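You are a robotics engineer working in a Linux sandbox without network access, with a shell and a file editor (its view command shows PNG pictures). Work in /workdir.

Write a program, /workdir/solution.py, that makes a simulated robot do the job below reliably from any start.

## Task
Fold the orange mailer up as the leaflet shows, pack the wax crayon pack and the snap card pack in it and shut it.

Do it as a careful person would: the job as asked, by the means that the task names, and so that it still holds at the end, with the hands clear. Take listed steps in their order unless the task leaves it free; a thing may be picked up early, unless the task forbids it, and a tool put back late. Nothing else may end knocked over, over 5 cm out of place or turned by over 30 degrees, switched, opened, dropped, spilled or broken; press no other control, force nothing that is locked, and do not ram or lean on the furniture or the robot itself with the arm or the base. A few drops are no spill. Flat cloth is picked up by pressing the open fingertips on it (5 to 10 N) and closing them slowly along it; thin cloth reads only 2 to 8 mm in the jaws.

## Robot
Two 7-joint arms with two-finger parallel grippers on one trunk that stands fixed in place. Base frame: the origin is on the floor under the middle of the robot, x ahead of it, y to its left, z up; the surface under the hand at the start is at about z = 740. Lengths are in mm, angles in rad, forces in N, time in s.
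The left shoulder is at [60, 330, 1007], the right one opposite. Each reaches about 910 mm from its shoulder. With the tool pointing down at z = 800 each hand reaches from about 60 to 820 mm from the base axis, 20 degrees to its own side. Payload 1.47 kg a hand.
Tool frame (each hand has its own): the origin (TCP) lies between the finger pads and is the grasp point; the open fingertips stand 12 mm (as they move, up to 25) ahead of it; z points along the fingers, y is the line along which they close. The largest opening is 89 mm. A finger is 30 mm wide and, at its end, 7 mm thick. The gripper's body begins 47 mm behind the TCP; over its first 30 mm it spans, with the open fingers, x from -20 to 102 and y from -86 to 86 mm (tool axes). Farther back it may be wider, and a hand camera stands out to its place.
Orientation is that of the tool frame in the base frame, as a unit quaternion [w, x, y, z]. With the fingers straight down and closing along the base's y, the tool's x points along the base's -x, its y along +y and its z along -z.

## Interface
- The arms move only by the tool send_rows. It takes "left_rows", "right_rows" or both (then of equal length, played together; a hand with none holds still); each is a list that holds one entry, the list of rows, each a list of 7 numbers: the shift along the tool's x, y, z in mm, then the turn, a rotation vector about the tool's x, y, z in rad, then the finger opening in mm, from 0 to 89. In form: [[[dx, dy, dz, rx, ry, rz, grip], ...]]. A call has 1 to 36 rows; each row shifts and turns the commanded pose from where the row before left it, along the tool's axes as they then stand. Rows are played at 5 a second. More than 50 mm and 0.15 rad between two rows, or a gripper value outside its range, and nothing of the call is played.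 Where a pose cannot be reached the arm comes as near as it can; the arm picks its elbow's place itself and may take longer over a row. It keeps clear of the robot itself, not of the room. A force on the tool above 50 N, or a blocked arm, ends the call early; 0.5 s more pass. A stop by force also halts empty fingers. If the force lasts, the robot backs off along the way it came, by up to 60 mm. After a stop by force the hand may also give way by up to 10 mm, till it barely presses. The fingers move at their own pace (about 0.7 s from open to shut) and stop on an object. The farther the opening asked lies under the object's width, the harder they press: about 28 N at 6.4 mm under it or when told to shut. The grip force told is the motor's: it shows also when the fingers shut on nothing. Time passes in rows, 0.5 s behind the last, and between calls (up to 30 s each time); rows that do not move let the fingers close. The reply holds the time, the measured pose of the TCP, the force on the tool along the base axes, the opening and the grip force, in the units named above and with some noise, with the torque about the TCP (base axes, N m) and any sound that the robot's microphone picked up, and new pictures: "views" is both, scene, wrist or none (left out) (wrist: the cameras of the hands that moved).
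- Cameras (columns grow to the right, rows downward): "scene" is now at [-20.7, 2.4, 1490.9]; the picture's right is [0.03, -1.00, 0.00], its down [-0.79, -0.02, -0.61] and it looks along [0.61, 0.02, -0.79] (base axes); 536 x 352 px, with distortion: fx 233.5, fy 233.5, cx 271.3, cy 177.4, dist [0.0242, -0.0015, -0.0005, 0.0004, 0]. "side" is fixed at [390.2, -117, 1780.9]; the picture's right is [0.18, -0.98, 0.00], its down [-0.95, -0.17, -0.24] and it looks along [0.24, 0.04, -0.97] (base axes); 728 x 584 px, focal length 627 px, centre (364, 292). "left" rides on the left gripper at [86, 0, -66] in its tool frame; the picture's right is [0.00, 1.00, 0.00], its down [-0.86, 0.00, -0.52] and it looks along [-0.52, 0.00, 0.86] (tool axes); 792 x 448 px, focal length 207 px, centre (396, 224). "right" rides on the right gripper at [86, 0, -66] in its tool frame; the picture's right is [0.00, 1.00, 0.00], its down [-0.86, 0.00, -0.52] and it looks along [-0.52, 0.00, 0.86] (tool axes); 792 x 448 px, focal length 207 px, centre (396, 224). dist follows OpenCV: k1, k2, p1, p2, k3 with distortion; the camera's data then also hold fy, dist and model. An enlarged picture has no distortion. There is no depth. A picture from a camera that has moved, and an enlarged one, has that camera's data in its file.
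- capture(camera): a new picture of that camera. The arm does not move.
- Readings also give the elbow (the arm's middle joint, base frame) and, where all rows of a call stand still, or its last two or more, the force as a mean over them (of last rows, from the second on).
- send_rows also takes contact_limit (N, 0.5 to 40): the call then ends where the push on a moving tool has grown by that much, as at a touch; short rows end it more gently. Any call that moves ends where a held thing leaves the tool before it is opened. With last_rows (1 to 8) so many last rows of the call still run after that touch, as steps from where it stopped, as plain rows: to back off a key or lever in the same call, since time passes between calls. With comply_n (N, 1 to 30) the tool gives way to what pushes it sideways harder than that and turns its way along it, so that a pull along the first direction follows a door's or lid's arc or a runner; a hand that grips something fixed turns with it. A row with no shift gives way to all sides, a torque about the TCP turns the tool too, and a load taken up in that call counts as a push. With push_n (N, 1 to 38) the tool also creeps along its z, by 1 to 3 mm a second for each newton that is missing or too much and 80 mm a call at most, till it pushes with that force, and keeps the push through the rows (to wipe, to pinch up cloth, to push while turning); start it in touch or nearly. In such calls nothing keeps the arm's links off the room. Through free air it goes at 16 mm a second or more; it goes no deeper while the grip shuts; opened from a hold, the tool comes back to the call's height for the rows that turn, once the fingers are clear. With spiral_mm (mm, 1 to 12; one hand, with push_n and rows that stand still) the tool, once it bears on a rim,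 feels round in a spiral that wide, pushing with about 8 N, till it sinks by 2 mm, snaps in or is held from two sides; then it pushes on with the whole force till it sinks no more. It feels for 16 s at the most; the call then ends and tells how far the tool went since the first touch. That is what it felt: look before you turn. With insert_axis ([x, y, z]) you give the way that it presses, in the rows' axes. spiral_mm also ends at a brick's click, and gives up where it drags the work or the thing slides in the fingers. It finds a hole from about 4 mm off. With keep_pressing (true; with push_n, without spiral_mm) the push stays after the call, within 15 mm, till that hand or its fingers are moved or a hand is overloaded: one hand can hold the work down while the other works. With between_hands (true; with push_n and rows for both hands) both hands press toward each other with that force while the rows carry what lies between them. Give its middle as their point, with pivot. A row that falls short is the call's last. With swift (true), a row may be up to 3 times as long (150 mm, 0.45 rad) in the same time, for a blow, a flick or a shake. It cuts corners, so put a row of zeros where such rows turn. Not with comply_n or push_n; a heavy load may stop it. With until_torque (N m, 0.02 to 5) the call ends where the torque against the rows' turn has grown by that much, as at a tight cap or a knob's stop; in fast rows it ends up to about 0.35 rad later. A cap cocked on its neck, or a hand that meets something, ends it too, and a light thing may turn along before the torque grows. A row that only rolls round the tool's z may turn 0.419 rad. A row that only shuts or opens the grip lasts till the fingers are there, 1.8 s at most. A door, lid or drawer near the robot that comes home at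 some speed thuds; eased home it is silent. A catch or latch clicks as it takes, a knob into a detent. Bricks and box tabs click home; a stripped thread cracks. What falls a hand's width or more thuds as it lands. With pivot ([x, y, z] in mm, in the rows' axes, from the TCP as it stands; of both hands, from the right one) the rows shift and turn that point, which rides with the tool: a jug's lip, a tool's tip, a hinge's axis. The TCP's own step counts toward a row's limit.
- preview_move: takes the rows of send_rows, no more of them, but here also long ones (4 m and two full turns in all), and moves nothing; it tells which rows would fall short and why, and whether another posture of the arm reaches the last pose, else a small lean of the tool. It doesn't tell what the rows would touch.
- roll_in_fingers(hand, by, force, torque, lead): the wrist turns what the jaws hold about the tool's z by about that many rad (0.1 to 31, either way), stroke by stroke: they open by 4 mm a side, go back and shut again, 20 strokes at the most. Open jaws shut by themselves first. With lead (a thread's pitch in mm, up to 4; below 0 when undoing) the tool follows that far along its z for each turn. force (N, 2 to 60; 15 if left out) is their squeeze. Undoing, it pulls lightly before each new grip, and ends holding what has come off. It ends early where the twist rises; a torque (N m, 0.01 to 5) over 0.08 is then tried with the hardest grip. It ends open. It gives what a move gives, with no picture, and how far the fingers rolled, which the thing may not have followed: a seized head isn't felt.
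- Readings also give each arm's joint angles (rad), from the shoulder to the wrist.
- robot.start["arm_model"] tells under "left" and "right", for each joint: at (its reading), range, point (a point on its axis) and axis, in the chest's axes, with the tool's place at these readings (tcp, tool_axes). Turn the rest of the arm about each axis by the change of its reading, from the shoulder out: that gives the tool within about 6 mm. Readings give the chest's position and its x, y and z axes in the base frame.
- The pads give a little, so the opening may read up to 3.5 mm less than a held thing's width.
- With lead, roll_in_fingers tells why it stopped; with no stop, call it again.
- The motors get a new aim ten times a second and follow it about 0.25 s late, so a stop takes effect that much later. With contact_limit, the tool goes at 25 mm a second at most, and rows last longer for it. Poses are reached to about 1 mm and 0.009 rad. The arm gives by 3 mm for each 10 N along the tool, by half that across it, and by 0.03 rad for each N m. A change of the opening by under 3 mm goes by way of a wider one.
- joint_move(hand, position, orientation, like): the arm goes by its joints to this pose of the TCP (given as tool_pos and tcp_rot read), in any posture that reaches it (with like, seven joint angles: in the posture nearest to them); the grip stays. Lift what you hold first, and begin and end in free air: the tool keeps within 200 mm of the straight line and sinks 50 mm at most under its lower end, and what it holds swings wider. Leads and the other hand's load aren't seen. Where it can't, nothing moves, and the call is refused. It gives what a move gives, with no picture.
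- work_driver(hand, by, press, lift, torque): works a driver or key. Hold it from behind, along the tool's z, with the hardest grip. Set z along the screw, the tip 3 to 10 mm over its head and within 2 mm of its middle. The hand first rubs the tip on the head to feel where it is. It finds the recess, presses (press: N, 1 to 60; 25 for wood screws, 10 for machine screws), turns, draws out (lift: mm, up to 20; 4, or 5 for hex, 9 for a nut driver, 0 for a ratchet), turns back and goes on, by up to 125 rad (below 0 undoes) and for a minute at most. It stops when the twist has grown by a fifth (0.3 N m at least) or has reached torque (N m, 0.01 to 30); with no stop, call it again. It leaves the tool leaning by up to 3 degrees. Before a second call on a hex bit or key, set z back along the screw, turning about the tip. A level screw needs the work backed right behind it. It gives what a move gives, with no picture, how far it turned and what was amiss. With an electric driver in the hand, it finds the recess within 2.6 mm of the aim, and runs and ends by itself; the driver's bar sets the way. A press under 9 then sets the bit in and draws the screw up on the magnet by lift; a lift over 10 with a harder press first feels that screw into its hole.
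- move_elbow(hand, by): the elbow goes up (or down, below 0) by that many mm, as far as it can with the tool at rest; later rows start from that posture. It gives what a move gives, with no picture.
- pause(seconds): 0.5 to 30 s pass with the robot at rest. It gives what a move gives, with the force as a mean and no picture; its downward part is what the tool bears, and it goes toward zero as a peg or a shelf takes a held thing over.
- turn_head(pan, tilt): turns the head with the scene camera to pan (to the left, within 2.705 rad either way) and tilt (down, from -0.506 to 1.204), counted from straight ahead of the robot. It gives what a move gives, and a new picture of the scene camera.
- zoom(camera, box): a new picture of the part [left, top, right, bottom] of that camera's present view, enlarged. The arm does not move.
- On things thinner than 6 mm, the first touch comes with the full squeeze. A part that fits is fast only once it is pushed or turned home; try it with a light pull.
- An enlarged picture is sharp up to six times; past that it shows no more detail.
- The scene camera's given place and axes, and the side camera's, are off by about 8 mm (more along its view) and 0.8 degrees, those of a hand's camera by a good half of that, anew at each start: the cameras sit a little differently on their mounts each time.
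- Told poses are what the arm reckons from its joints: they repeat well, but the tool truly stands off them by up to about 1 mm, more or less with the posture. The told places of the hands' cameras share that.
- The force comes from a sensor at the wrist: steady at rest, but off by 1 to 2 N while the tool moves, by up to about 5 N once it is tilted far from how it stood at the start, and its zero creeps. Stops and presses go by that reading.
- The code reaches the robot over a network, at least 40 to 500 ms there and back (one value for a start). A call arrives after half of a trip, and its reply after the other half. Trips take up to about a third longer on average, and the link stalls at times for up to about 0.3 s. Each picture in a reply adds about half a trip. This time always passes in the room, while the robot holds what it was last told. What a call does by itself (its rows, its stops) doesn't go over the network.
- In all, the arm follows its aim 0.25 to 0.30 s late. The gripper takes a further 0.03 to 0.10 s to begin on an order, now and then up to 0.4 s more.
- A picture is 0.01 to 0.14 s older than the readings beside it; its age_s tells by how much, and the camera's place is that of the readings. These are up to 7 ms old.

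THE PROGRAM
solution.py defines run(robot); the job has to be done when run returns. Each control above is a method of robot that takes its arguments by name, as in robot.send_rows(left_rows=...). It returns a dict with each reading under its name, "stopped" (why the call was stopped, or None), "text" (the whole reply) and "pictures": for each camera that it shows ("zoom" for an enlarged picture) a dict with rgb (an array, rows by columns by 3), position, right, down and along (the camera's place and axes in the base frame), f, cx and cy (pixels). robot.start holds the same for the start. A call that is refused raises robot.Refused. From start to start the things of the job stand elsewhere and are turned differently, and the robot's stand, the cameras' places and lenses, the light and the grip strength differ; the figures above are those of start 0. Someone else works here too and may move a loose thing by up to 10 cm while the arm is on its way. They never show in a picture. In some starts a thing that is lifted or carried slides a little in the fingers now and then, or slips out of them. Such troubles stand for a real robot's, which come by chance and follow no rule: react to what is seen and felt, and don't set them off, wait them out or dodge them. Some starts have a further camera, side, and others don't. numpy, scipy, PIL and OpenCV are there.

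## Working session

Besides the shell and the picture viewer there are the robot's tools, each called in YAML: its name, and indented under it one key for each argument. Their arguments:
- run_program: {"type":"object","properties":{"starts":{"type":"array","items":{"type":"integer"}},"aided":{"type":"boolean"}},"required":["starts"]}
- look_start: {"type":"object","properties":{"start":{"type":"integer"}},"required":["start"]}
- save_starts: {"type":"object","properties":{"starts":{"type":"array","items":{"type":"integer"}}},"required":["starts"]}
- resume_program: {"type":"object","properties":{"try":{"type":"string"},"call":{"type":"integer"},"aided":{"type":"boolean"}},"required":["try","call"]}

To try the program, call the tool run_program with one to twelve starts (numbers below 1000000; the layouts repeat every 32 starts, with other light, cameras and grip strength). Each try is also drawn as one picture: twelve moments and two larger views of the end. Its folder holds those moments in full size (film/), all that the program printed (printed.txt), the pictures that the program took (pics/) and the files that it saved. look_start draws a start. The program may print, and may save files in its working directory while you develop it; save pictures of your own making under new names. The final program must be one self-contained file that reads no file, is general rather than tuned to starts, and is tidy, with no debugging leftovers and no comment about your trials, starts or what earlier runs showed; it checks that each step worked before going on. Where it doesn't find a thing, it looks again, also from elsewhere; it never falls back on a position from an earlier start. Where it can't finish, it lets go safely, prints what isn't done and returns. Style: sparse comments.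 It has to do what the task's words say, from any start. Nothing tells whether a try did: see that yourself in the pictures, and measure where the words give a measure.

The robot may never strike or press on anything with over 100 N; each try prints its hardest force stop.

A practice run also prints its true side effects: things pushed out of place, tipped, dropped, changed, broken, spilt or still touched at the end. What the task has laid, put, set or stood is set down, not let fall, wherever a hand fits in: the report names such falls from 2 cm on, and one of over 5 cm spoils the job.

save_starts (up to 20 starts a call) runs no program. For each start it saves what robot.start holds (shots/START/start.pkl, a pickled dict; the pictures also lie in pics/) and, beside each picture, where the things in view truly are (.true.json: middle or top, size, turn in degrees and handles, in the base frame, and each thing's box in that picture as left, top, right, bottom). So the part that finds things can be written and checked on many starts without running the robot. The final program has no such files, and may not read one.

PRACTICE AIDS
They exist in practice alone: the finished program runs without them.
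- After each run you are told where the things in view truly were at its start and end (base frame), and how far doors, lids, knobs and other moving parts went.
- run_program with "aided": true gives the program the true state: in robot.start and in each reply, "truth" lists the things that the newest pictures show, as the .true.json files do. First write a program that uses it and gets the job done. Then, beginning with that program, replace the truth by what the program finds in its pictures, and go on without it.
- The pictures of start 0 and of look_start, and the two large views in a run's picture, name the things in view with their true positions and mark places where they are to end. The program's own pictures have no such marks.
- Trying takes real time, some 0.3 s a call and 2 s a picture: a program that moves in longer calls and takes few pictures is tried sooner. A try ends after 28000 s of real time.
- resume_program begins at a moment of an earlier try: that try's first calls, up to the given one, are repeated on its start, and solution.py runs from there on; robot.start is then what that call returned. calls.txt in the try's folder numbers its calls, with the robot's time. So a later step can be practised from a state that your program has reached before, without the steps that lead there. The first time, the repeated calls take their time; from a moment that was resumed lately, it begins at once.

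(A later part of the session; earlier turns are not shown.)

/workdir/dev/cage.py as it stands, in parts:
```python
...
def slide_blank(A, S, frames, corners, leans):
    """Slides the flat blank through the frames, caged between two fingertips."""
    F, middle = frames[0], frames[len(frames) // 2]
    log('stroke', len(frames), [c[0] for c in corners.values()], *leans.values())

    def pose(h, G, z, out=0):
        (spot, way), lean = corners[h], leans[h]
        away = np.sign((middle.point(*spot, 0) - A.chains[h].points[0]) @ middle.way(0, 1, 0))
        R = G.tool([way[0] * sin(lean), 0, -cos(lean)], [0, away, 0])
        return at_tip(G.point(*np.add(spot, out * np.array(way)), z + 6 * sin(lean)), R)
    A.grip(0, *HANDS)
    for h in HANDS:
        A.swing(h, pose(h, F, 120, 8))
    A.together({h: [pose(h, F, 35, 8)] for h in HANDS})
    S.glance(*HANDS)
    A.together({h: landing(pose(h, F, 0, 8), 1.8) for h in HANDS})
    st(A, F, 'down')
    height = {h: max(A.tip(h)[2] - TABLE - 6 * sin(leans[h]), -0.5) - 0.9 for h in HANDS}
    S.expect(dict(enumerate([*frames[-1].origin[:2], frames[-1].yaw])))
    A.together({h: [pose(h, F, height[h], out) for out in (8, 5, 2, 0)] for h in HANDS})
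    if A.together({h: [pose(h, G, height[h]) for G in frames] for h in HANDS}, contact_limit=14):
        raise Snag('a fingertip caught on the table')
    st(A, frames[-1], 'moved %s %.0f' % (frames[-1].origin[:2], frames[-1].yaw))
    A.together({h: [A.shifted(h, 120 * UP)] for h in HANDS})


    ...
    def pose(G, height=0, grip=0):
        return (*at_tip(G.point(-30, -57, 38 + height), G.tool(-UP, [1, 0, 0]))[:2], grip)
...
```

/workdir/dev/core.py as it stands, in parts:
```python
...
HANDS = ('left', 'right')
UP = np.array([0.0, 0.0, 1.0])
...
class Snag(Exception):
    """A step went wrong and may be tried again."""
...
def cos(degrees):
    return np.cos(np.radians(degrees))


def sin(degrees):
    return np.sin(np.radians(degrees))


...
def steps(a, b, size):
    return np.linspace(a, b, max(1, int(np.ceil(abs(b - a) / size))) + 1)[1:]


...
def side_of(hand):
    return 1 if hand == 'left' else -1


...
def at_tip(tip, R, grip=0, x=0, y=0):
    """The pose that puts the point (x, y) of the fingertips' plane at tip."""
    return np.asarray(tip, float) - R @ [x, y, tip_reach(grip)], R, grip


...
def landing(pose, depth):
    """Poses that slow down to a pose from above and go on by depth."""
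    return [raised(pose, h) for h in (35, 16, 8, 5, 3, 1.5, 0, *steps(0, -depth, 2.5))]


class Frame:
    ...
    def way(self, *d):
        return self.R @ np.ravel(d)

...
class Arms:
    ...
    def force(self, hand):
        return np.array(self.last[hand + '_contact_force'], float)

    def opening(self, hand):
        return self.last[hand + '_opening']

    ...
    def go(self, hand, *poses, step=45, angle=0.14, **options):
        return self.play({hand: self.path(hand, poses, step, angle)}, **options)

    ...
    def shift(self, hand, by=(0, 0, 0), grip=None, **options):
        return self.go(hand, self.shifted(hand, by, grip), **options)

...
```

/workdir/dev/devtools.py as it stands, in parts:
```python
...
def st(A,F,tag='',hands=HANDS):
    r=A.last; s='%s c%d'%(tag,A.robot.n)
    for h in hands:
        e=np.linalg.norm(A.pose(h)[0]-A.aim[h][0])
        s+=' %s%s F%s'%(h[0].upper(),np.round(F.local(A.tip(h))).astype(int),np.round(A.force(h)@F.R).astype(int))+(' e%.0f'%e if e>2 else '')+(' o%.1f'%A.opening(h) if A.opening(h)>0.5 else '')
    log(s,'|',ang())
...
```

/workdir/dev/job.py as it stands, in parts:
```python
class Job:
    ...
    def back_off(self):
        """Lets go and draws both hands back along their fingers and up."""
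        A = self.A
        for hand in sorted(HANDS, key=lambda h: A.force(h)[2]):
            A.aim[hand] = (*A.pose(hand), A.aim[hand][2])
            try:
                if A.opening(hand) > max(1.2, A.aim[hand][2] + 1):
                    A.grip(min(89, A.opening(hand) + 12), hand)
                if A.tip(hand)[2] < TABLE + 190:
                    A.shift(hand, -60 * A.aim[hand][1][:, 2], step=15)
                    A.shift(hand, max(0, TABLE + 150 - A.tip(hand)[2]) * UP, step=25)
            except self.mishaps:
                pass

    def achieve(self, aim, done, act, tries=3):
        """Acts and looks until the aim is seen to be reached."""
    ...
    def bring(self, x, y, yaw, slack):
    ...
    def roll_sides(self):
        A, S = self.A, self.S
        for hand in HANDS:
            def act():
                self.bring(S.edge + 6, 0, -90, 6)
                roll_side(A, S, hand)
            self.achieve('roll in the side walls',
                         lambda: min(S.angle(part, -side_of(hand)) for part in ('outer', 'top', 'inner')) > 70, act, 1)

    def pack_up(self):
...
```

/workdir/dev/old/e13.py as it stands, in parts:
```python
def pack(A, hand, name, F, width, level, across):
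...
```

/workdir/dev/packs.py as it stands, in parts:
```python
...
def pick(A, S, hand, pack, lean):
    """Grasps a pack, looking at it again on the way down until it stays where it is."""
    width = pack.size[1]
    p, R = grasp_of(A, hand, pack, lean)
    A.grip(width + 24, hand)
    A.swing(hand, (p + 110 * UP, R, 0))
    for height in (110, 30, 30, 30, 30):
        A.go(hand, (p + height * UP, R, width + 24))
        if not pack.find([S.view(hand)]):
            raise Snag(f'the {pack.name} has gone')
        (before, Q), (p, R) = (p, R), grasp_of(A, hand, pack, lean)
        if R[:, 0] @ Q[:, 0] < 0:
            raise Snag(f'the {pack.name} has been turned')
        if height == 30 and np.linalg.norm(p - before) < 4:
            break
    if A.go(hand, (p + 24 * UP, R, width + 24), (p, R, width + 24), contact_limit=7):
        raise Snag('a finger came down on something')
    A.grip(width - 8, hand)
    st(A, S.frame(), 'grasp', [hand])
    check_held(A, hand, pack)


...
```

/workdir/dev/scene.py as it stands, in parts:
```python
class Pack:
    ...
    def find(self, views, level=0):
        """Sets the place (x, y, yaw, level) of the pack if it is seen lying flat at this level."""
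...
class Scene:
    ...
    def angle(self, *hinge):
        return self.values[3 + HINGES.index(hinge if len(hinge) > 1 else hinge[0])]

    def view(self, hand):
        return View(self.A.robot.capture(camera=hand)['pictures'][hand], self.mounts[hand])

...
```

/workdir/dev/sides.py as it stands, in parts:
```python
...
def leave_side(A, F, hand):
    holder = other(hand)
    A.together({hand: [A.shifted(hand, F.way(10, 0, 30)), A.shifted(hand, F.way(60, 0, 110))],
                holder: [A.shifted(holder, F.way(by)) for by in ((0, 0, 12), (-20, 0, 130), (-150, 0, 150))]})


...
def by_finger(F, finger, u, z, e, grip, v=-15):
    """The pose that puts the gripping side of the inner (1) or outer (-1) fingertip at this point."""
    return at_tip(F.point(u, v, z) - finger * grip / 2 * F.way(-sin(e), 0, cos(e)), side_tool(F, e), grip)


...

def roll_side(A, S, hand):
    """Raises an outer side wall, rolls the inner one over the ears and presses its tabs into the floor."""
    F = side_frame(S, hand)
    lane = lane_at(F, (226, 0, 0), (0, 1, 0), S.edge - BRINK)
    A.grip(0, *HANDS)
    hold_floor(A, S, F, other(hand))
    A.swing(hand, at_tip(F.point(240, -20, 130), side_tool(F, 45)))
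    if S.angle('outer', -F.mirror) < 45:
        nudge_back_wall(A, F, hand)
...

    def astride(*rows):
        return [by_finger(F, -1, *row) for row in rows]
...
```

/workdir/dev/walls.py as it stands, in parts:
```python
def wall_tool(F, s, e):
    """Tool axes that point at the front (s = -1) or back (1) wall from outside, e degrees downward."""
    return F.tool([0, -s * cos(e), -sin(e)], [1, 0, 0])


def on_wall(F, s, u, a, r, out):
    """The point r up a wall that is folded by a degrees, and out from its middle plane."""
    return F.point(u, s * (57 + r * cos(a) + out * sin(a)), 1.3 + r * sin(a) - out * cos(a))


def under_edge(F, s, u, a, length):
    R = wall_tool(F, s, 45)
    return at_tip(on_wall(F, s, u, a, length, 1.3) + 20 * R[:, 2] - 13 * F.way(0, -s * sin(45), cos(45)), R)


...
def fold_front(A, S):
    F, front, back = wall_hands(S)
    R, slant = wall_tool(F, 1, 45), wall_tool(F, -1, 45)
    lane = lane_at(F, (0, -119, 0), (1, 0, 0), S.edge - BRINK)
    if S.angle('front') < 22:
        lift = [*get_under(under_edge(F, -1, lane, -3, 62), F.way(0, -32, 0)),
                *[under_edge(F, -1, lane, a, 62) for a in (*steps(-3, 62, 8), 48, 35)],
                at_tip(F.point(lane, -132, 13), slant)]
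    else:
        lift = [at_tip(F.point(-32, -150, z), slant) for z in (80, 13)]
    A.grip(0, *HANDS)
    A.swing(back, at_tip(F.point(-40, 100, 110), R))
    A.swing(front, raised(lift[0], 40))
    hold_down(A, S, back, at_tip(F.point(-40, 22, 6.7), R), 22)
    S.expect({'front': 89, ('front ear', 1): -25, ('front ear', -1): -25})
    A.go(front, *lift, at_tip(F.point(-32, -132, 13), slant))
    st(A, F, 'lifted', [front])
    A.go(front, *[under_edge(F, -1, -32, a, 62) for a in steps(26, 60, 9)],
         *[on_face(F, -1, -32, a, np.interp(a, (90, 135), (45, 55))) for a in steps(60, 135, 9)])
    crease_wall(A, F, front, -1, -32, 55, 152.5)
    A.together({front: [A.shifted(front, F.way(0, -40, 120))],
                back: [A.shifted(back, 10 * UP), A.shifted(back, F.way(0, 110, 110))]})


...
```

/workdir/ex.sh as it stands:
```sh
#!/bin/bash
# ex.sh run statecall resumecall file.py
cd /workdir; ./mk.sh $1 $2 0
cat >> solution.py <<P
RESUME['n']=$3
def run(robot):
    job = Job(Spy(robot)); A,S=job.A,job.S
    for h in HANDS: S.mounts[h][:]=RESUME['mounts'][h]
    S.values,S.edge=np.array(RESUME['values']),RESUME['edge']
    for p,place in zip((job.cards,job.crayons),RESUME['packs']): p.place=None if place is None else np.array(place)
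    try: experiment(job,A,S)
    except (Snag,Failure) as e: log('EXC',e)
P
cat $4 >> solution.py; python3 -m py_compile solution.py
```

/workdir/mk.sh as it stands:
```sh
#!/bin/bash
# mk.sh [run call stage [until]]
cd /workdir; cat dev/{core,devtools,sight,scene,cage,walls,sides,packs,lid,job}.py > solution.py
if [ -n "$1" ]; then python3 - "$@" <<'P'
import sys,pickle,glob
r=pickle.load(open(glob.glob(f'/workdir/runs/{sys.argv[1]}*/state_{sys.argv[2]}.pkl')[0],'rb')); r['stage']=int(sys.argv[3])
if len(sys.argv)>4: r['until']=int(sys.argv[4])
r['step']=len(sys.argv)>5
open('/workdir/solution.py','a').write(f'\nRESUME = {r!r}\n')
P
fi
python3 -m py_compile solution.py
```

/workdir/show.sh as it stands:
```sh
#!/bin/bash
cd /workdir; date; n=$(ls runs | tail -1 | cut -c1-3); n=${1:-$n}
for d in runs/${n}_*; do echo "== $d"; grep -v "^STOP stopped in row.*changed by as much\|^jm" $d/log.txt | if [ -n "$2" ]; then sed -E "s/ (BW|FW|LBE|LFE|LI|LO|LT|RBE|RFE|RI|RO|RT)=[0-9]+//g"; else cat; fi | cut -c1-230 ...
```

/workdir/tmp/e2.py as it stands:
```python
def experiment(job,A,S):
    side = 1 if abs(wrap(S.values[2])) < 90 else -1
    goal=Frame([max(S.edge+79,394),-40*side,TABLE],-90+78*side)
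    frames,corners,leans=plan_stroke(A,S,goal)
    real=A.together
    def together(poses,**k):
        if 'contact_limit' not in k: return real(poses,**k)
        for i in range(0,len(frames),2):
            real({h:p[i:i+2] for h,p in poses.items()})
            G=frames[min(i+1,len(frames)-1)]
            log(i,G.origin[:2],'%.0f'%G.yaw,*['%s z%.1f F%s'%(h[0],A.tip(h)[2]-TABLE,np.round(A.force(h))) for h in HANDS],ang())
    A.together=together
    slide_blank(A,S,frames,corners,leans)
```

resume_program:
  try: "043_start21"
  call: 28
  aided: true

```text
start 21: the program ran to its end; ended at 76 s after 31 calls; force stops 0; side effects: none; picture: runs/047_start21/film.png
truly, at the start (base frame, mm): orange mailer middle [663.0, 182.0, 741.0], turned 109.0 degrees; wax crayon pack middle [510.0, 526.0, 749.0], turned -161.0 degrees; orange mailer inside top [659.0, 180.0, 743.0], turned 109.0 degrees; snap card pack middle [584.0, -147.0, 749.0], turned -88.0 degrees; orange mailer right back ear middle [544.0, 262.0, 741.0], turned to 0.0 degrees (shut 90.0, open 0.0); orange mailer right lid wing middle [463.0, 224.0, 741.0], turned to 0.0 degrees (shut 90.0, open 0.0); orange mailer right inner wall middle [600.0, 365.0, 741.0], turned to 0.0 degrees (shut 90.0, open 0.0); orange mailer right wall top middle [611.0, 333.0, 741.0], turned to 0.0 degrees (shut 90.0, open 0.0); orange mailer right outer wall middle [622.0, 300.0, 741.0], turned to -0.0 degrees (shut 90.0, open 0.0); orange mailer back wall middle [580.0, 153.0, 741.0], turned to -0.0 degrees (shut 90.0, open 0.0); orange mailer lid middle [498.0, 125.0, 741.0], turned to -0.0 degrees (shut 90.0, open 0.0); orange mailer right front ear middle [708.0, 319.0, 741.0], turned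 to -0.0 degrees (shut 90.0, open 0.0); orange mailer tuck flap middle [420.0, 98.0, 741.0], turned to -0.0 degrees (shut 90.0, open 0.0); orange mailer front wall middle [746.0, 210.0, 741.0], turned to 0.0 degrees (shut 90.0, open 0.0); orange mailer left lid wing middle [532.0, 25.0, 741.0], turned to 0.0 degrees (shut 90.0, open 0.0); orange mailer left back ear middle [619.0, 45.0, 741.0], turned to 0.0 degrees (shut 90.0, open 0.0)
truly, at the end (base frame, mm): orange mailer middle [520.0, 35.0, 742.0], turned 153.0 degrees; wax crayon pack middle [510.0, 526.0, 749.0], turned -161.0 degrees; orange mailer inside top [519.0, 31.0, 744.0], turned 153.0 degrees; snap card pack middle [590.0, -410.0, 749.0], turned 180.0 degrees; orange mailer right inner wall middle [347.0, 122.0, 740.0], turned to -0.1 degrees (shut 90.0, open 0.0); orange mailer right wall top middle [378.0, 107.0, 741.0], turned to -0.8 degrees (shut 90.0, open 0.0); orange mailer right outer wall middle [409.0, 91.0, 741.0], turned to -1.1 degrees (shut 90.0, open 0.0); orange mailer right back ear middle [379.0, 9.0, 742.0], turned to 0.1 degrees (shut 90.0, open 0.0); orange mailer left lid wing middle [535.0, -169.0, 742.0], turned to 0.0 degrees (shut 90.0, open 0.0); orange mailer left back ear middle [584.0, -95.0, 742.0], turned to 0.0 degrees (shut 90.0, open 0.0); orange mailer left inner wall middle [694.0, -53.0, 742.0], turned to 0.0 degrees (shut 90.0, open 0.0); orange mailer left wall top middle [663.0, -38.0, 742.0], turned to 0.0 degrees (shut 90.0, open 0.0); orange mailer right front ear middle [457.0, 164.0, 743.0], turned to 0.1 degrees (shut 90.0, open 0.0); orange mailer right lid wing middle [347.0, -74.0, 742.0], turned to 0.1 degrees (shut 90.0, open 0.0); orange mailer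 left outer wall middle [632.0, -22.0, 742.0], turned to -0.1 degrees (shut 90.0, open 0.0); orange mailer lid middle [442.0, -121.0, 742.0], turned to 0.2 degrees (shut 90.0, open 0.0)
truly, parts that move: orange mailer right back ear turns from 90 (shut) to 0 (open) degrees: 0 at the start, 0 to 0.1 on the way, 0.1 at the end; orange mailer right lid wing turns from 90 (shut) to 0 (open) degrees: 0 at the start, 0 to 0.1 on the way, 0.1 at the end; orange mailer right inner wall turns from 90 (shut) to 0 (open) degrees: 0 at the start, -0.1 to 0 on the way, -0.1 at the end; orange mailer right wall top turns from 90 (shut) to 0 (open) degrees: 0 at the start, -0.8 to 0.6 on the way, -0.8 at the end; orange mailer right outer wall turns from 90 (shut) to 0 (open) degrees: -0 at the start, -3.6 to -0 on the way, -1.1 at the end; orange mailer back wall turns from 90 (shut) to 0 (open) degrees: -0 at the start, -0 to 1.7 on the way, 1.5 at the end; orange mailer lid turns from 90 (shut) to 0 (open) degrees: -0 at the start, -0 to 0.2 on the way, 0.2 at the end; orange mailer right front ear turns from 90 (shut) to 0 (open) degrees: -0 at the start, -0 to 0.1 on the way, 0.1 at the end
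```

```bash
cd /workdir && ./show.sh
```

```text
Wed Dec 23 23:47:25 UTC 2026
== runs/047_start21
stroke 44 [(149.5, -74.5), (-85, 245.5)] 0 0
 glance [0.7 1.6 -0.3] 0.012
down c35 L[158 -83 0] F[0 0 2] e2 R[-93 253 0] F[-1 1 4] | 663,182,741 y109 t0 | 
0 [658.2 169. ] 109 l z0.3 F[-0. 0. 0.] r z-0.1 F[1. 1. 2.] 659,171,742 y109 t0 | 
2 [649.8 143.1] 109 l z2.6 F[1. 1. 4.] r z-0.1 F[0. 2. 2.] 652,149,742 y109 t0 | 
4 [641.4 117.3] 109 l z3.1 F[1. 2. 5.] r z-0.1 F[-1. 2. 3.] 649,136,742 y109 t0 | 
6 [633. 91.4] 109 l z3.1 F[0. 3. 7.] r z-0.1 F[0. 2. 3.] 644,121,742 y109 t0 | 
8 [624.6 65.6] 109 l z2.8 F[0. 2. 6.] r z-0.1 F[-0. 2. 3.] 639,104,742 y109 t0 | 
10 [616.2 39.7] 109 l z3.1 F[0. 2. 7.] r z-0.1 F[-0. 2. 3.] 634,86,742 y109 t0 | 
12 [607.8 13.9] 109 l z2.9 F[0. 3. 8.] r z0.0 F[-1. 2. 3.] 629,68,742 y109 t0 | 
14 [606. 18.4] 116 l z2.9 F[2. -1. 4.] r z0.0 F[-2. 1. 3.] 619,69,741 y112 t0 | 
16 [603.6 22.6] 123 l z3.0 F[2. -2. 6.] r z0.0 F[-2. 1. 4.] 609,73,741 y115 t0 | 
18 [600.8 26.4] 130 l z3.0 F[2. -0. 7.] r z0.0 F[-2. -0. 4.] 599,75,741 y119 t0 | 
20 [597.5 30. ] 137 l z3.1 F[2. 1. 8.] r z-0.1 F[-2. 0. 3.] 589,76,741 y122 t0 | 
22 [593.7 33.1] 144 l z3.0 F[2. 1. 8.] r z0.0 F[-3. 0. 4.] 578,74,741 y125 t0 | 
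24 [589.7 35.7] 150 l z3.1 F[2. 1. 6.] r z0.0 F[-2. 0. 3.] 568,72,741 y129 t0 | 
26 [585.4 37.8] 157 l z3.0 F[2. 0. 7.] r z-0.2 F[-2. 0. 3.] 559,68,741 y132 t0 | 
28 [580.8 39.4] 164 l z2.9 F[1. 2. 8.] r z-0.2 F[-2. 0. 3.] 549,63,742 y136 t0 | 
30 [576.1 40.4] 171 l z2.9 F[2. 2. 8.] r z-0.1 F[-2. -1. 3.] 541,57,741 y140 t0 | 
32 [571.3 40.9] 178 l z2.8 F[1. 2. 8.] r z-0.2 F[-2. 0. 3.] 534,50,742 y144 t0 | 
34 [566.5 40.7] 185 l z2.9 F[1. 3. 8.] r z-0.1 F[-2. 0. 3.] 528,42,742 y148 t0 | 
36 [561.7 40. ] 192 l z2.4 F[1. 3. 9.] r z-0.2 F[1. -0. 2.] 522,33,743 y152 t1 | 
38 [537.5 40. ] -168 l z-0.3 F[0. 0. 2.] r z-0.1 F[1. 0. 2.] 521,33,749 y152 t4 | RO=-4
40 [513.2 40. ] -168 l z-0.8 F[0. 0. 1.] r z-0.1 F[0. -0. 3.] 521,34,745 y153 t2 | 
42 [489. 40.] -168 l z-0.4 F[-0. -0. 0.] r z0.0 F[1. -0. 2.] 520,35,743 y153 t1 | 
moved [489. 40.] -168 c58 L[148 -74 0] F[0 0 0] e2 R[-84 245 0] F[-1 1 2] | 520,35,743 y153 t1 | 
```

```bash
cd /workdir && for f in runs/03[5-9]_*/log.txt runs/04[0-3]_*/log.txt; do awk -v f=$f '/^stroke/{s=$0} /^down c.*L\[.*R\[/{d=$0; sub(/.*\| /,"",d); sub(/ t[0-9].*/,"",d)} /^moved/{m=$0; sub(/ c[0-9]+ .*\] +(e[0-9] )?\|/," |",m); sub(/ t[0-9].*/,"",m); print substr(f,6,11), s, d, m} /caught/{print substr(f,6,11), s, d, "CAUGHT"}' $f; done | sed 's/stroke //; s/\.5//g' | sort -u -k2,12 | sort | cut -c1-150
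```

```text
039_start0/ 35 [(-149, -74), (149, 74)] 0 0  moved [434. 40.] -180 | 436,39,741 y-179
039_start14 41 [(-149, 74), (149, -74)] 0 0  moved [482. -40.] 0 | 483,-40,741 y-1
039_start20 29 [(149, 74), (-149, -74)] 0 0  moved [430. -40.] 0 | 431,-41,741 y1
039_start24 12 [(149, -74), (-85, 245)] 0 0  moved [585. 40.] -180 | 592,35,742 y177
039_start24 2 [(149, -74), (-85, 245)] 0 0  moved [585. 40.] -180 | 589,40,741 y179
039_start24 23 [(149, -74), (-149, 74)] 0 25  moved [647.8 60.1] 163 | 646,61,742 y162
039_start4/ 27 [(-149, -74), (149, 74)] 0 0  moved [394. 40.] -180 | 397,40,742 y-179
040_start0/ 35 [(-149, -74), (149, 74)] 0 0  moved [430. 40.] -180 | 431,39,742 y-179
040_start14 41 [(-149, 74), (149, -74)] 0 0  moved [478. -40.] 0 | 480,-40,741 y-1
040_start20 29 [(149, 74), (-149, -74)] 0 0  moved [429. -40.] 0 | 430,-41,741 y1
040_start21 3 [(149, -74), (-149, 74)] 0 0  moved [480. 40.] -180 | 482,41,741 y179
040_start21 42 [(149, -74), (-85, 245)] 0 0  moved [480. 40.] -180 | 491,37,742 y176
040_start3/ 38 [(149, 74), (-149, -74)] 0 0  moved [394. -40.] 0 | 397,-40,742 y1
042_start12 19 [(-149, -74), (149, 74)] 0 0  moved [396. 165.] -168 | 397,165,742 y-167
042_start14 36 [(-149, 74), (149, -74)] 0 0  moved [494. -40.] -12 | 496,-39,742 y-12
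042_start20 31 [(85, 245), (-149, -74)] 0 0  moved [445. -42] -12 | 446,-38,742 y-10
042_start21 43 [(149, -74), (-85, 245)] 0 0  moved [496. 40.] -168 | 501,36,742 y-170
042_start24 12 [(149, -74), (-85, 245)] 0 0  moved [628.7 40.7] 186 | 623,32,742 y-178
042_start24 22 [(149, -74), (-149, 74)] 0 25  moved [649.2 73.6] 161 | 648,74,741 y160
042_start24 7 [(149, -74), (-85, 245)] 0 25  moved [597. 40.] -168 | 601,36,742 y-170
042_start3/ 4 [(-149, 74), (149, -74)] 0 0  moved [397. -162] -12 | 399,-161,742 y-12
042_start3/ 45 [(85, 245), (-149, -74)] 0 0  moved [423.3 -162] -12 | 428,-158,742 y-9
043_start12 3 [(-149, -74), (149, 74)] 0 0  moved [394. 165.] -168 | 396,165,742 y-167
043_start12 30 [(-149, -74), (149, 74)] 0 0  moved [394. 165.] -168 | 410,165,742 y-167
043_start12 36 [(-149, -74), (149, 74)] 0 0  CAUGHT
043_start14 3 [(-149, 74), (149, -74)] 0 0  moved [487. -40.] -12 | 488,-39,742 y-12
043_start14 37 [(-149, 74), (149, -74)] 0 0  moved [487. -40.] -12 | 510,-39,742 y-12
043_start20 2 [(-149, 74), (149, -74)] 0 0  moved [438. -42] -12 | 439,-39,742 y-11
043_start20 32 [(85, 245), (-149, -74)] 0 0  moved [438. -42] -12 | 446,-39,742 y-9
043_start21 3 [(149, -74), (-85, 245)] 0 0  moved [489. 40.] -168 | 494,41,742 y-169
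043_start21 35 [(149, -74), (-85, 245)] 0 0  moved [489. 40.] -168 | 511,50,742 y-174
043_start21 39 [(149, -74), (-85, 245)] 0 0  CAUGHT
043_start21 44 [(149, -74), (-85, 245)] 0 0  CAUGHT
043_start3/ 2 [(-149, 74), (149, -74)] 0 0  moved [394. -162] -12 | 395,-161,742 y-12
043_start3/ 4 [(-149, 74), (149, -74)] 0 0  moved [394. -162] -12 | 404,-160,742 y-11
043_start3/ 45 [(85, 245), (-149, -74)] 0 0  moved [421 -162] -12 | 430,-152,742 y-6
```

```bash
cd /workdir && python3 - <<'P'
import cv2,numpy as np
a=cv2.imread('runs/043_start3/pics/335_left.png')[250:360,250:540]; b=cv2.imread('runs/043_start3/pics/329_left.png')[240:350,250:540]
c=cv2.imread('runs/043_start3/pics/325_right.png')[250:360,250:540]
import glob
fs=sorted(glob.glob('runs/047_start21/pics/*left.png')); d=cv2.imread(fs[-1])[200:310,250:540]
cv2.imwrite('tmp/a.png',cv2.resize(np.vstack([np.hstack([a,b]),np.hstack([c,d])]),None,fx=2.6,fy=2.6,interpolation=cv2.INTER_CUBIC))
P
```

```text
(no output)
```

View /workdir/tmp/a.png

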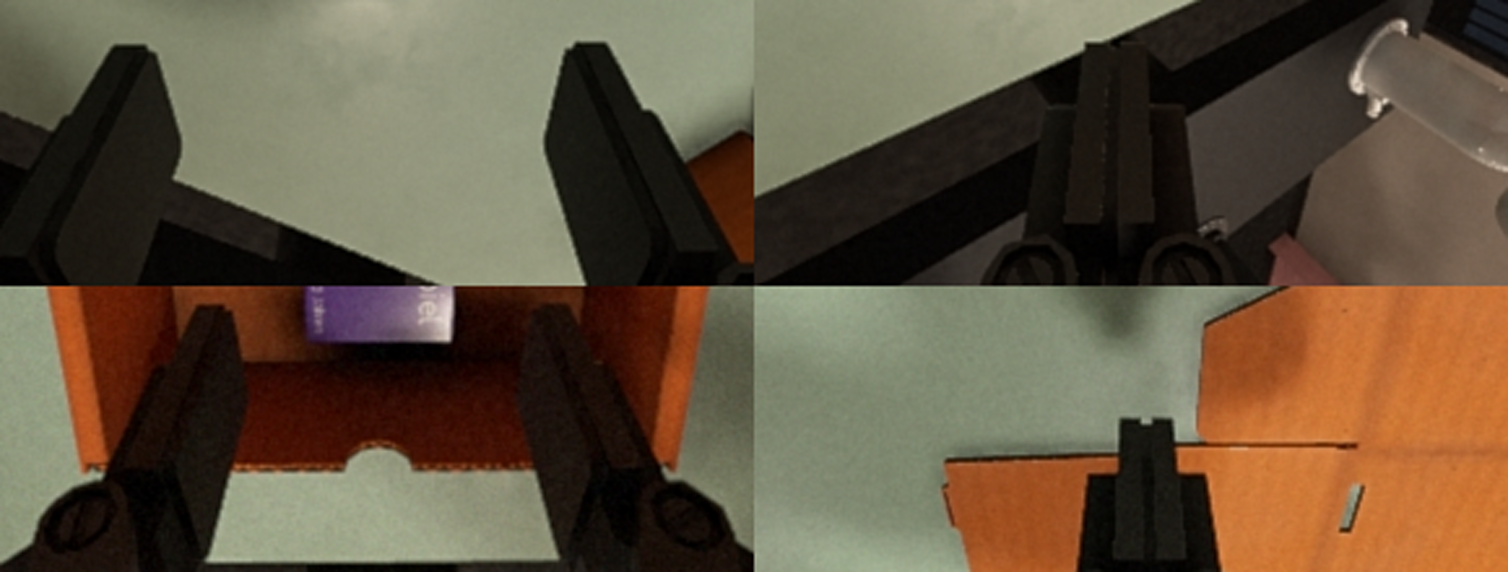

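```bash
cd /workdir && for r in 040_start21 042_start21 043_start21; do echo == $r; sed -n '/^def slide_blank/,/^def slide_by_wall/p' runs/$r/solution.py | grep -A12 "S.glance"; done; grep -m2 -A3 "^stroke" runs/042_start21/log.txt | cut -c1-140
```

```text
== 040_start21
    S.glance(*HANDS)
    A.together({h: landing(pose(h, F, 0, 8), 1.8) for h in HANDS})
    st(A, F, 'down')
    height = {h: max(A.tip(h)[2] - TABLE - 6 * sin(leans[h]), -0.5) - 0.7 for h in HANDS}
    S.expect(dict(enumerate([*frames[-1].origin[:2], frames[-1].yaw])))
    A.together({h: [pose(h, F, height[h], out) for out in (8, 5, 2, 0)] for h in HANDS})
    A.together({h: [pose(h, G, height[h]) for G in frames] for h in HANDS})
    st(A, frames[-1], 'moved %s %.0f' % (frames[-1].origin[:2], frames[-1].yaw))
    A.together({h: [A.shifted(h, 120 * UP)] for h in HANDS})


def slide_by_wall(A, S, goal):
== 042_start21
    S.glance(*HANDS)
    A.together({h: landing(pose(h, F, 0, 8), 1.8) for h in HANDS})
    st(A, F, 'down')
    height = {h: max(A.tip(h)[2] - TABLE - 6 * sin(leans[h]), -0.5) - 0.7 for h in HANDS}
    S.expect(dict(enumerate([*frames[-1].origin[:2], frames[-1].yaw])))
    A.together({h: [pose(h, F, height[h], out) for out in (8, 5, 2, 0)] for h in HANDS})
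    A.together({h: [pose(h, G, height[h]) for G in frames] for h in HANDS})
    st(A, frames[-1], 'moved %s %.0f' % (frames[-1].origin[:2], frames[-1].yaw))
    A.together({h: [A.shifted(h, 120 * UP)] for h in HANDS})


def slide_by_wall(A, S, goal):
== 043_start21
    S.glance(*HANDS)
    A.together({h: landing(pose(h, F, 0, 8), 1.8) for h in HANDS})
    st(A, F, 'down')
    height = {h: max(A.tip(h)[2] - TABLE - 6 * sin(leans[h]), -0.5) + 0.1 for h in HANDS}
    S.expect(dict(enumerate([*frames[-1].origin[:2], frames[-1].yaw])))
    A.together({h: [pose(h, F, height[h], out) for out in (8, 5, 2, 0)] for h in HANDS})
    if A.together({h: [pose(h, G, height[h]) for G in frames] for h in HANDS}, contact_limit=14):
        raise Snag('a fingertip caught on the table')
    st(A, frames[-1], 'moved %s %.0f' % (frames[-1].origin[:2], frames[-1].yaw))
    A.together({h: [A.shifted(h, 120 * UP)] for h in HANDS})


def slide_by_wall(A, S, goal):
stroke 43 [(149.5, -74.5), (-85, 245.5)] 0 0
 glance [0.9 1.5 -0.3] 0.012
down c35 L[157 -83 0] F[0 2 4] R[-93 254 0] F[0 1 4] e2 | 663,182,741 y109 t0 | 
moved [496. 40.] -168 c38 L[149 -74 0] F[0 0 0] R[-84 245 0] F[-1 1 2] | 501,36,742 y-170 t0 | 
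```

```bash
cd /workdir && grep -m1 -A8 "^stroke" runs/042_start12/log.txt | cut -c1-200; grep -l "STOP.*50 N" runs/03[5-9]*/log.txt runs/04[0-2]*/log.txt | while read f; do echo $f; grep -B1 "STOP.*50 N" $f | cut -c1-110; done
```

```text
stroke 36 [(-149.5, -74.5), (149.5, 74.5)] 0 0
 glance [0.2 0.6 0.1] 0.002
down c52 L[-158 -82 0] F[-1 -2 5] R[158 83 0] F[0 -1 4] e2 | 455,10,741 y-96 t0 | 
STOP 54 stopped in row 16 (left hand): the force on the tool passed its limit at 50 N (the readings are from after the stop); the commanded pose is now the measured one
SNAG slide the mailer into place stopped in row 16 (left hand): the force on the tool passed its limit at 50 N (the readings are from after the stop); the commanded pose is now the measured one
 search 0.397
 look [429.2 140.4 250.1] 0.000 err [-0.8 0.4 0.1] 
MARK slide the mailer into place call 62 t=111 430,140,741 y-110 t0 | 
 pack snap [595.6 -413.1 0.2 0. ] 0.002 err [-0.4 -3.1 0.2] z749 t0
runs/039_start0/log.txt
hold c46 R[39 21 7] F[2 1 20] e11 | 435,40,741 y-179 t0 | 
STOP 47 stopped in row 5 (left hand): the force on the tool passed its limit at 50 N (the readings are from af
--
hold c62 R[39 21 7] F[3 2 22] e12 | 437,41,741 y-179 t0 | 
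STOP 63 stopped in row 5 (left hand): the force on the tool passed its limit at 50 N (the readings are from af
--
hold c78 R[39 21 7] F[2 1 19] e11 | 439,42,741 y-179 t0 | 
STOP 79 stopped in row 5 (left hand): the force on the tool passed its limit at 50 N (the readings are from af
runs/039_start14/log.txt
hold c72 R[-19 -24 2] F[-1 -1 20] e14 | 484,-36,741 y0 t0 | 
STOP 73 stopped in row 6 (left hand): the force on the tool passed its limit at 50 N (the readings are from af
--
hold c104 R[-18 -24 2] F[-3 -3 24] e15 | 487,-34,741 y0 t0 | 
STOP 105 stopped in row 6 (left hand): the force on the tool passed its limit at 50 N (the readings are from a
runs/039_start20/log.txt
hold c88 R[-18 -24 3] F[-3 -2 22] e13 | 431,-38,741 y1 t0 | 
STOP 89 stopped in row 29 (right hand): the force on the tool passed its limit at 50 N (the readings are from 
--
nudged c246 L[55 215 135] F[-1 -1 0] | 370,-1,741 y-91 t0 | 
STOP 248 stopped in row 7 (left hand): the force on the tool passed its limit at 50 N (the readings are from a
runs/039_start24/log.txt
hold c59 R[39 22 7] F[4 2 21] e14 | 592,36,741 y177 t0 | 
STOP 60 stopped in row 5 (left hand): the force on the tool passed its limit at 50 N (the readings are from af
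--
hold c88 R[38 21 7] F[4 2 22] e15 | 590,41,741 y179 t0 | 
STOP 89 stopped in row 5 (left hand): the force on the tool passed its limit at 50 N (the readings are from af
--
hold c104 R[38 21 7] F[4 3 22] e14 | 592,42,741 y179 t0 | 
STOP 105 stopped in row 5 (left hand): the force on the tool passed its limit at 50 N (the readings are from a
runs/039_start4/log.txt
hold c62 R[39 22 6] F[2 2 21] e10 | 395,40,741 y-179 t0 | 
STOP 63 stopped in row 5 (left hand): the force on the tool passed its limit at 50 N (the readings are from af
--
hold c78 R[40 21 6] F[3 2 20] e10 | 397,41,741 y-179 t0 | 
STOP 79 stopped in row 5 (left hand): the force on the tool passed its limit at 50 N (the readings are from af
runs/042_start12/log.txt
down c52 L[-158 -82 0] F[-1 -2 5] R[158 83 0] F[0 -1 4] e2 | 455,10,741 y-96 t0 | 
STOP 54 stopped in row 16 (left hand): the force on the tool passed its limit at 50 N (the readings are from a
--
down c68 L[-158 -83 0] F[0 -1 6] e2 R[158 83 0] F[2 -1 4] | 430,140,741 y-110 t0 | 
STOP 70 stopped in row 9 (left hand): the force on the tool passed its limit at 50 N (the readings are from af
```

```bash
cd /workdir && sed -i 's/-0.5) - 0.9 for h in HANDS}/-0.5) - 2.2 for h in HANDS}/' dev/cage.py && sed -i "s/range(0,len(frames),2)/range(0,len(frames),3)/; s/p\[i:i+2\]/p[i:i+3]/; s/min(i+1,/min(i+2,/" tmp/e2.py && ./ex.sh 043_start21 28 28 tmp/e2.py
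```

```text
(no output)
```

resume_program:
  try: "043_start21"
  call: 28
  aided: true

```text
start 21: the program ran to its end; ended at 71 s after 24 calls; force stops 0; side effects: none; picture: runs/048_start21/film.png
truly, at the start (base frame, mm): orange mailer middle [663.0, 182.0, 741.0], turned 109.0 degrees; wax crayon pack middle [510.0, 526.0, 749.0], turned -161.0 degrees; orange mailer inside top [659.0, 180.0, 743.0], turned 109.0 degrees; snap card pack middle [584.0, -147.0, 749.0], turned -88.0 degrees; orange mailer right back ear middle [544.0, 262.0, 741.0], turned to 0.0 degrees (shut 90.0, open 0.0); orange mailer right lid wing middle [463.0, 224.0, 741.0], turned to 0.0 degrees (shut 90.0, open 0.0); orange mailer right inner wall middle [600.0, 365.0, 741.0], turned to 0.0 degrees (shut 90.0, open 0.0); orange mailer right wall top middle [611.0, 333.0, 741.0], turned to 0.0 degrees (shut 90.0, open 0.0); orange mailer right outer wall middle [622.0, 300.0, 741.0], turned to -0.0 degrees (shut 90.0, open 0.0); orange mailer back wall middle [580.0, 153.0, 741.0], turned to -0.0 degrees (shut 90.0, open 0.0); orange mailer lid middle [498.0, 125.0, 741.0], turned to -0.0 degrees (shut 90.0, open 0.0); orange mailer right front ear middle [708.0, 319.0, 741.0], turned to -0.0 degrees (shut 90.0, open 0.0); orange mailer tuck flap middle [420.0, 98.0, 741.0], turned to -0.0 degrees (shut 90.0, open 0.0); orange mailer front wall middle [746.0, 210.0, 741.0], turned to 0.0 degrees (shut 90.0, open 0.0); orange mailer left lid wing middle [532.0, 25.0, 741.0], turned to 0.0 degrees (shut 90.0, open 0.0); orange mailer left back ear middle [619.0, 45.0, 741.0], turned to 0.0 degrees (shut 90.0, open 0.0)
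truly, at the end (base frame, mm): orange mailer middle [492.0, 37.0, 742.0], turned -170.0 degrees; wax crayon pack middle [510.0, 526.0, 749.0], turned -161.0 degrees; orange mailer inside top [492.0, 33.0, 743.0], turned -170.0 degrees; snap card pack middle [590.0, -410.0, 749.0], turned 180.0 degrees; orange mailer right front ear middle [364.0, 103.0, 742.0], turned to 1.2 degrees (shut 90.0, open 0.0); orange mailer left lid wing middle [624.0, -118.0, 742.0], turned to 0.1 degrees (shut 90.0, open 0.0); orange mailer right wall top middle [334.0, 10.0, 741.0], turned to 0.1 degrees (shut 90.0, open 0.0); orange mailer right outer wall middle [368.0, 16.0, 741.0], turned to -0.8 degrees (shut 90.0, open 0.0); orange mailer right inner wall middle [300.0, 5.0, 740.0], turned to 0.0 degrees (shut 90.0, open 0.0); orange mailer tuck flap middle [534.0, -217.0, 742.0], turned to 0.1 degrees (shut 90.0, open 0.0); orange mailer lid middle [521.0, -135.0, 742.0], turned to 0.0 degrees (shut 90.0, open 0.0); orange mailer left back ear middle [619.0, -30.0, 742.0], turned to 0.1 degrees (shut 90.0, open 0.0); orange mailer front wall middle [477.0, 123.0, 742.0], turned to 0.0 degrees (shut 90.0, open 0.0); orange mailer right back ear middle [393.0, -68.0, 742.0], turned to 0.0 degrees (shut 90.0, open 0.0); orange mailer back wall middle [506.0, -50.0, 742.0], turned to -0.1 degrees (shut 90.0, open 0.0); orange mailer right lid wing middle [417.0, -153.0, 742.0], turned to 0.0 degrees (shut 90.0, open 0.0)
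truly, parts that move: orange mailer right back ear turns from 90 (shut) to 0 (open) degrees: 0 at the start, 0 to 0 on the way, 0 at the end; orange mailer right lid wing turns from 90 (shut) to 0 (open) degrees: 0 at the start, 0 to 0 on the way, 0 at the end; orange mailer right inner wall turns from 90 (shut) to 0 (open) degrees: 0 at the start, 0 to 0 on the way, 0 at the end; orange mailer right wall top turns from 90 (shut) to 0 (open) degrees: 0 at the start, 0 to 0.1 on the way, 0.1 at the end; orange mailer right outer wall turns from 90 (shut) to 0 (open) degrees: -0 at the start, -0.9 to 0.1 on the way, -0.8 at the end; orange mailer back wall turns from 90 (shut) to 0 (open) degrees: -0 at the start, -0.1 to -0 on the way, -0.1 at the end; orange mailer lid turns from 90 (shut) to 0 (open) degrees: -0 at the start, -0 to 0.1 on the way, 0 at the end; orange mailer right front ear turns from 90 (shut) to 0 (open) degrees: -0 at the start, -0 to 1.4 on the way, 1.2 at the end
```

```bash
cd /workdir && ./show.sh
```

```text
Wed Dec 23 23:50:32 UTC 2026
== runs/048_start21
stroke 44 [(149.5, -74.5), (-85, 245.5)] 0 0
 glance [0.7 1.7 -0.2] 0.011
down c35 L[158 -83 0] F[0 2 4] e2 R[-93 253 0] F[-1 2 3] | 663,182,741 y109 t0 | 
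0 [654. 156.1] 109 l z0.2 F[0. 2. 4.] r z0.0 F[1. 2. 4.] 655,158,742 y109 t0 | 
3 [641.4 117.3] 109 l z0.2 F[1. 3. 4.] r z0.0 F[0. 3. 5.] 642,119,742 y109 t0 | 
6 [628.8 78.5] 109 l z0.2 F[-0. 3. 6.] r z0.2 F[0. 3. 6.] 630,81,742 y109 t0 | 
9 [616.2 39.7] 109 l z0.2 F[-1. 4. 6.] r z0.1 F[0. 3. 5.] 617,43,742 y109 t0 | 
12 [607. 16.2] 112 l z0.2 F[3. -1. 5.] r z-0.1 F[-4. 2. 8.] 604,15,742 y111 t0 | 
15 [603.6 22.6] 123 l z0.1 F[3. 0. 5.] r z0.1 F[-3. 2. 6.] 594,22,742 y119 t0 | 
18 [599.2 28.3] 133 l z0.3 F[3. 1. 5.] r z-0.2 F[-4. 1. 7.] 589,26,742 y129 t0 | 
21 [593.7 33.1] 144 l z0.1 F[3. 2. 6.] r z-0.2 F[-4. 0. 6.] 584,30,742 y139 t0 | 
24 [587.6 36.8] 154 l z0.3 F[3. 2. 6.] r z-0.1 F[-4. -2. 7.] 578,31,742 y149 t0 | 
27 [580.8 39.4] 164 l z0.0 F[2. 4. 7.] r z-0.1 F[-3. -2. 6.] 572,32,741 y160 t0 | 
30 [573.7 40.7] 175 l z0.2 F[0. 5. 9.] r z-0.3 F[-3. -3. 7.] 567,33,742 y170 t0 | 
33 [566.5 40.7] 185 l z0.1 F[-1. 6. 10.] r z-0.1 F[-2. -2. 4.] 561,32,742 y-179 t0 | 
36 [549.6 40. ] -168 l z-1.6 F[-2. 1. 0.] r z-0.1 F[3. 0. 3.] 547,32,742 y-171 t0 | 
39 [513.2 40. ] -168 l z-1.6 F[-1. 1. 1.] r z-0.2 F[3. -1. 4.] 518,36,742 y-170 t0 | 
42 [489. 40.] -168 l z-1.5 F[-0. 0. 0.] r z-0.1 F[2. -0. 4.] 495,36,742 y-170 t0 | 
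moved [489. 40.] -168 c51 L[148 -73 -1] F[0 0 0] R[-85 246 0] F[-2 1 4] e2 | 495,36,742 y-170 t0 | 
```

```bash
cd /workdir && python3 - <<'P'
def sub(f,a,b):
    s=open(f).read(); assert s.count(a)==1,(f,a,s.count(a)); open(f,'w').write(s.replace(a,b))
sub('dev/cage.py',"-0.5) - 2.2 for h in HANDS}","-0.5) - 2 for h in HANDS}  # lest they climb")
sub('dev/cage.py',"contact_limit=14):\n        raise Snag('a fingertip caught on the table')","contact_limit=18):\n        st(A, F, 'caught')\n        raise Snag('a fingertip caught on something')")
sub('dev/walls.py','''def under_edge(F, s, u, a, length):
    R = wall_tool(F, s, 45)
    return at_tip(on_wall(F, s, u, a, length, 1.3) + 20 * R[:, 2] - 13 * F.way(0, -s * sin(45), cos(45)), R)''',
'''def under_edge(F, s, u, a, length, depth=20):
    R, below = wall_tool(F, s, 45), F.way(0, s * sin(45), -cos(45))
    return at_tip(on_wall(F, s, u, a, length, 1.3) + depth * R[:, 2] + (7 + 0.3 * depth) * below, R)''')
sub('dev/walls.py','''    A.go(front, *[under_edge(F, -1, -32, a, 62) for a in steps(26, 60, 9)],
''','''    A.go(front, *[under_edge(F, -1, -32, a, 62, 13) for a in steps(17, 60, 6)],
''')
s=open('dev/sides.py').read()
old=s[s.index("    def astride(*rows):"):]
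new='''    A.go(hand, *astride(F, (99, 39, 66, 48), (98, 36, 72, 48), (96, 32, 78, 42), (96, 27, 84, 42), (96, 24, 90, 36)))
    for _ in range(3):
        if seat_tabs(A, F, hand):
            break
    A.go(hand, *astride(F, (104.5, 15, 90, 30), (104.5, 90, 90, 30), (88, 90, 90, 0)))
    A.go(hand, *landing(by_finger(F, -1, 88, 65.5, 90, 0), 8.5)[2:])
    st(A, F, 'top', [hand])
    A.shift(hand, 12 * UP)
    leave_side(A, F, hand)
'''
s=s.replace("\n"+old,new)
s=s.replace('''def roll_side(A, S, hand):''','''def astride(F, *rows):
    return [by_finger(F, -1, *row) for row in rows]


def seat_tabs(A, F, hand):
    """Pinches the inner wall against the outer one and pushes it down. Tells whether its tabs clicked."""
    clicks = A.clicks
    A.go(hand, *astride(F, (96, 22, 90, 30), (95, 18, 90, 30), (94, 15, 90, 30)))
    st(A, F, 'g30', [hand])
    A.go(hand, *astride(F, *[(93.5, 15, 90, grip) for grip in (26, 22, 18, 14, 10, 6, 0)], (90.5, 15, 90, 0)))
    st(A, F, 'g0', [hand])
    for depth in (7, 3, 3, 3, 2, 2, 2):
        if A.clicks > clicks or A.opening(hand) > 12.5 or np.linalg.norm(A.force(hand)) > 39:
            break
        A.shift(hand, [*0.15 * A.force(hand)[:2], -depth], step=4)
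        st(A, F, 'down', [hand])
    A.go(hand, *astride(F, (91.5, 15, 90, 0)))
    return A.clicks > clicks


def roll_side(A, S, hand):''')
open('dev/sides.py','w').write(s)
sub('dev/job.py','''        for hand in HANDS:
            def act():
                self.bring(S.edge + 6, 0, -90, 6)
                roll_side(A, S, hand)
            self.achieve('roll in the side walls',
                         lambda: min(S.angle(part, -side_of(hand)) for part in ('outer', 'top', 'inner')) > 70, act, 1)
''','''        pressed = set()
        for hand in HANDS:
            def act():
                self.bring(S.edge + 6, 0, -90, 6)
                roll_side(A, S, hand)
                pressed.add(hand)

            def done():
                return hand in pressed and min(S.angle(part, -side_of(hand)) for part in ('outer', 'top', 'inner')) > 70
            self.achieve('roll in the side walls', done, act)
''')
sub('dev/job.py',"            A.aim[hand] = (*A.pose(hand), A.aim[hand][2])\n            try:","            try:")
sub('dev/packs.py','''        if not pack.find([S.view(hand)]):
            raise Snag(f'the {pack.name} has gone')
''','''        if not pack.find([S.view(hand)]):
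            A.shift(hand, 45 * UP + 45 * R[:, 0])
            if not pack.find([S.view(hand)]):
                raise Snag(f'the {pack.name} has gone')
''')
P
sed -n '/def back_off/,/pass$/p' dev/job.py
```

```text
    def back_off(self):
        """Lets go and draws both hands back along their fingers and up."""
        A = self.A
        for hand in sorted(HANDS, key=lambda h: A.force(h)[2]):
            try:
                if A.opening(hand) > max(1.2, A.aim[hand][2] + 1):
                    A.grip(min(89, A.opening(hand) + 12), hand)
                if A.tip(hand)[2] < TABLE + 190:
                    A.shift(hand, -60 * A.aim[hand][1][:, 2], step=15)
                    A.shift(hand, max(0, TABLE + 150 - A.tip(hand)[2]) * UP, step=25)
            except self.mishaps:
                pass
```

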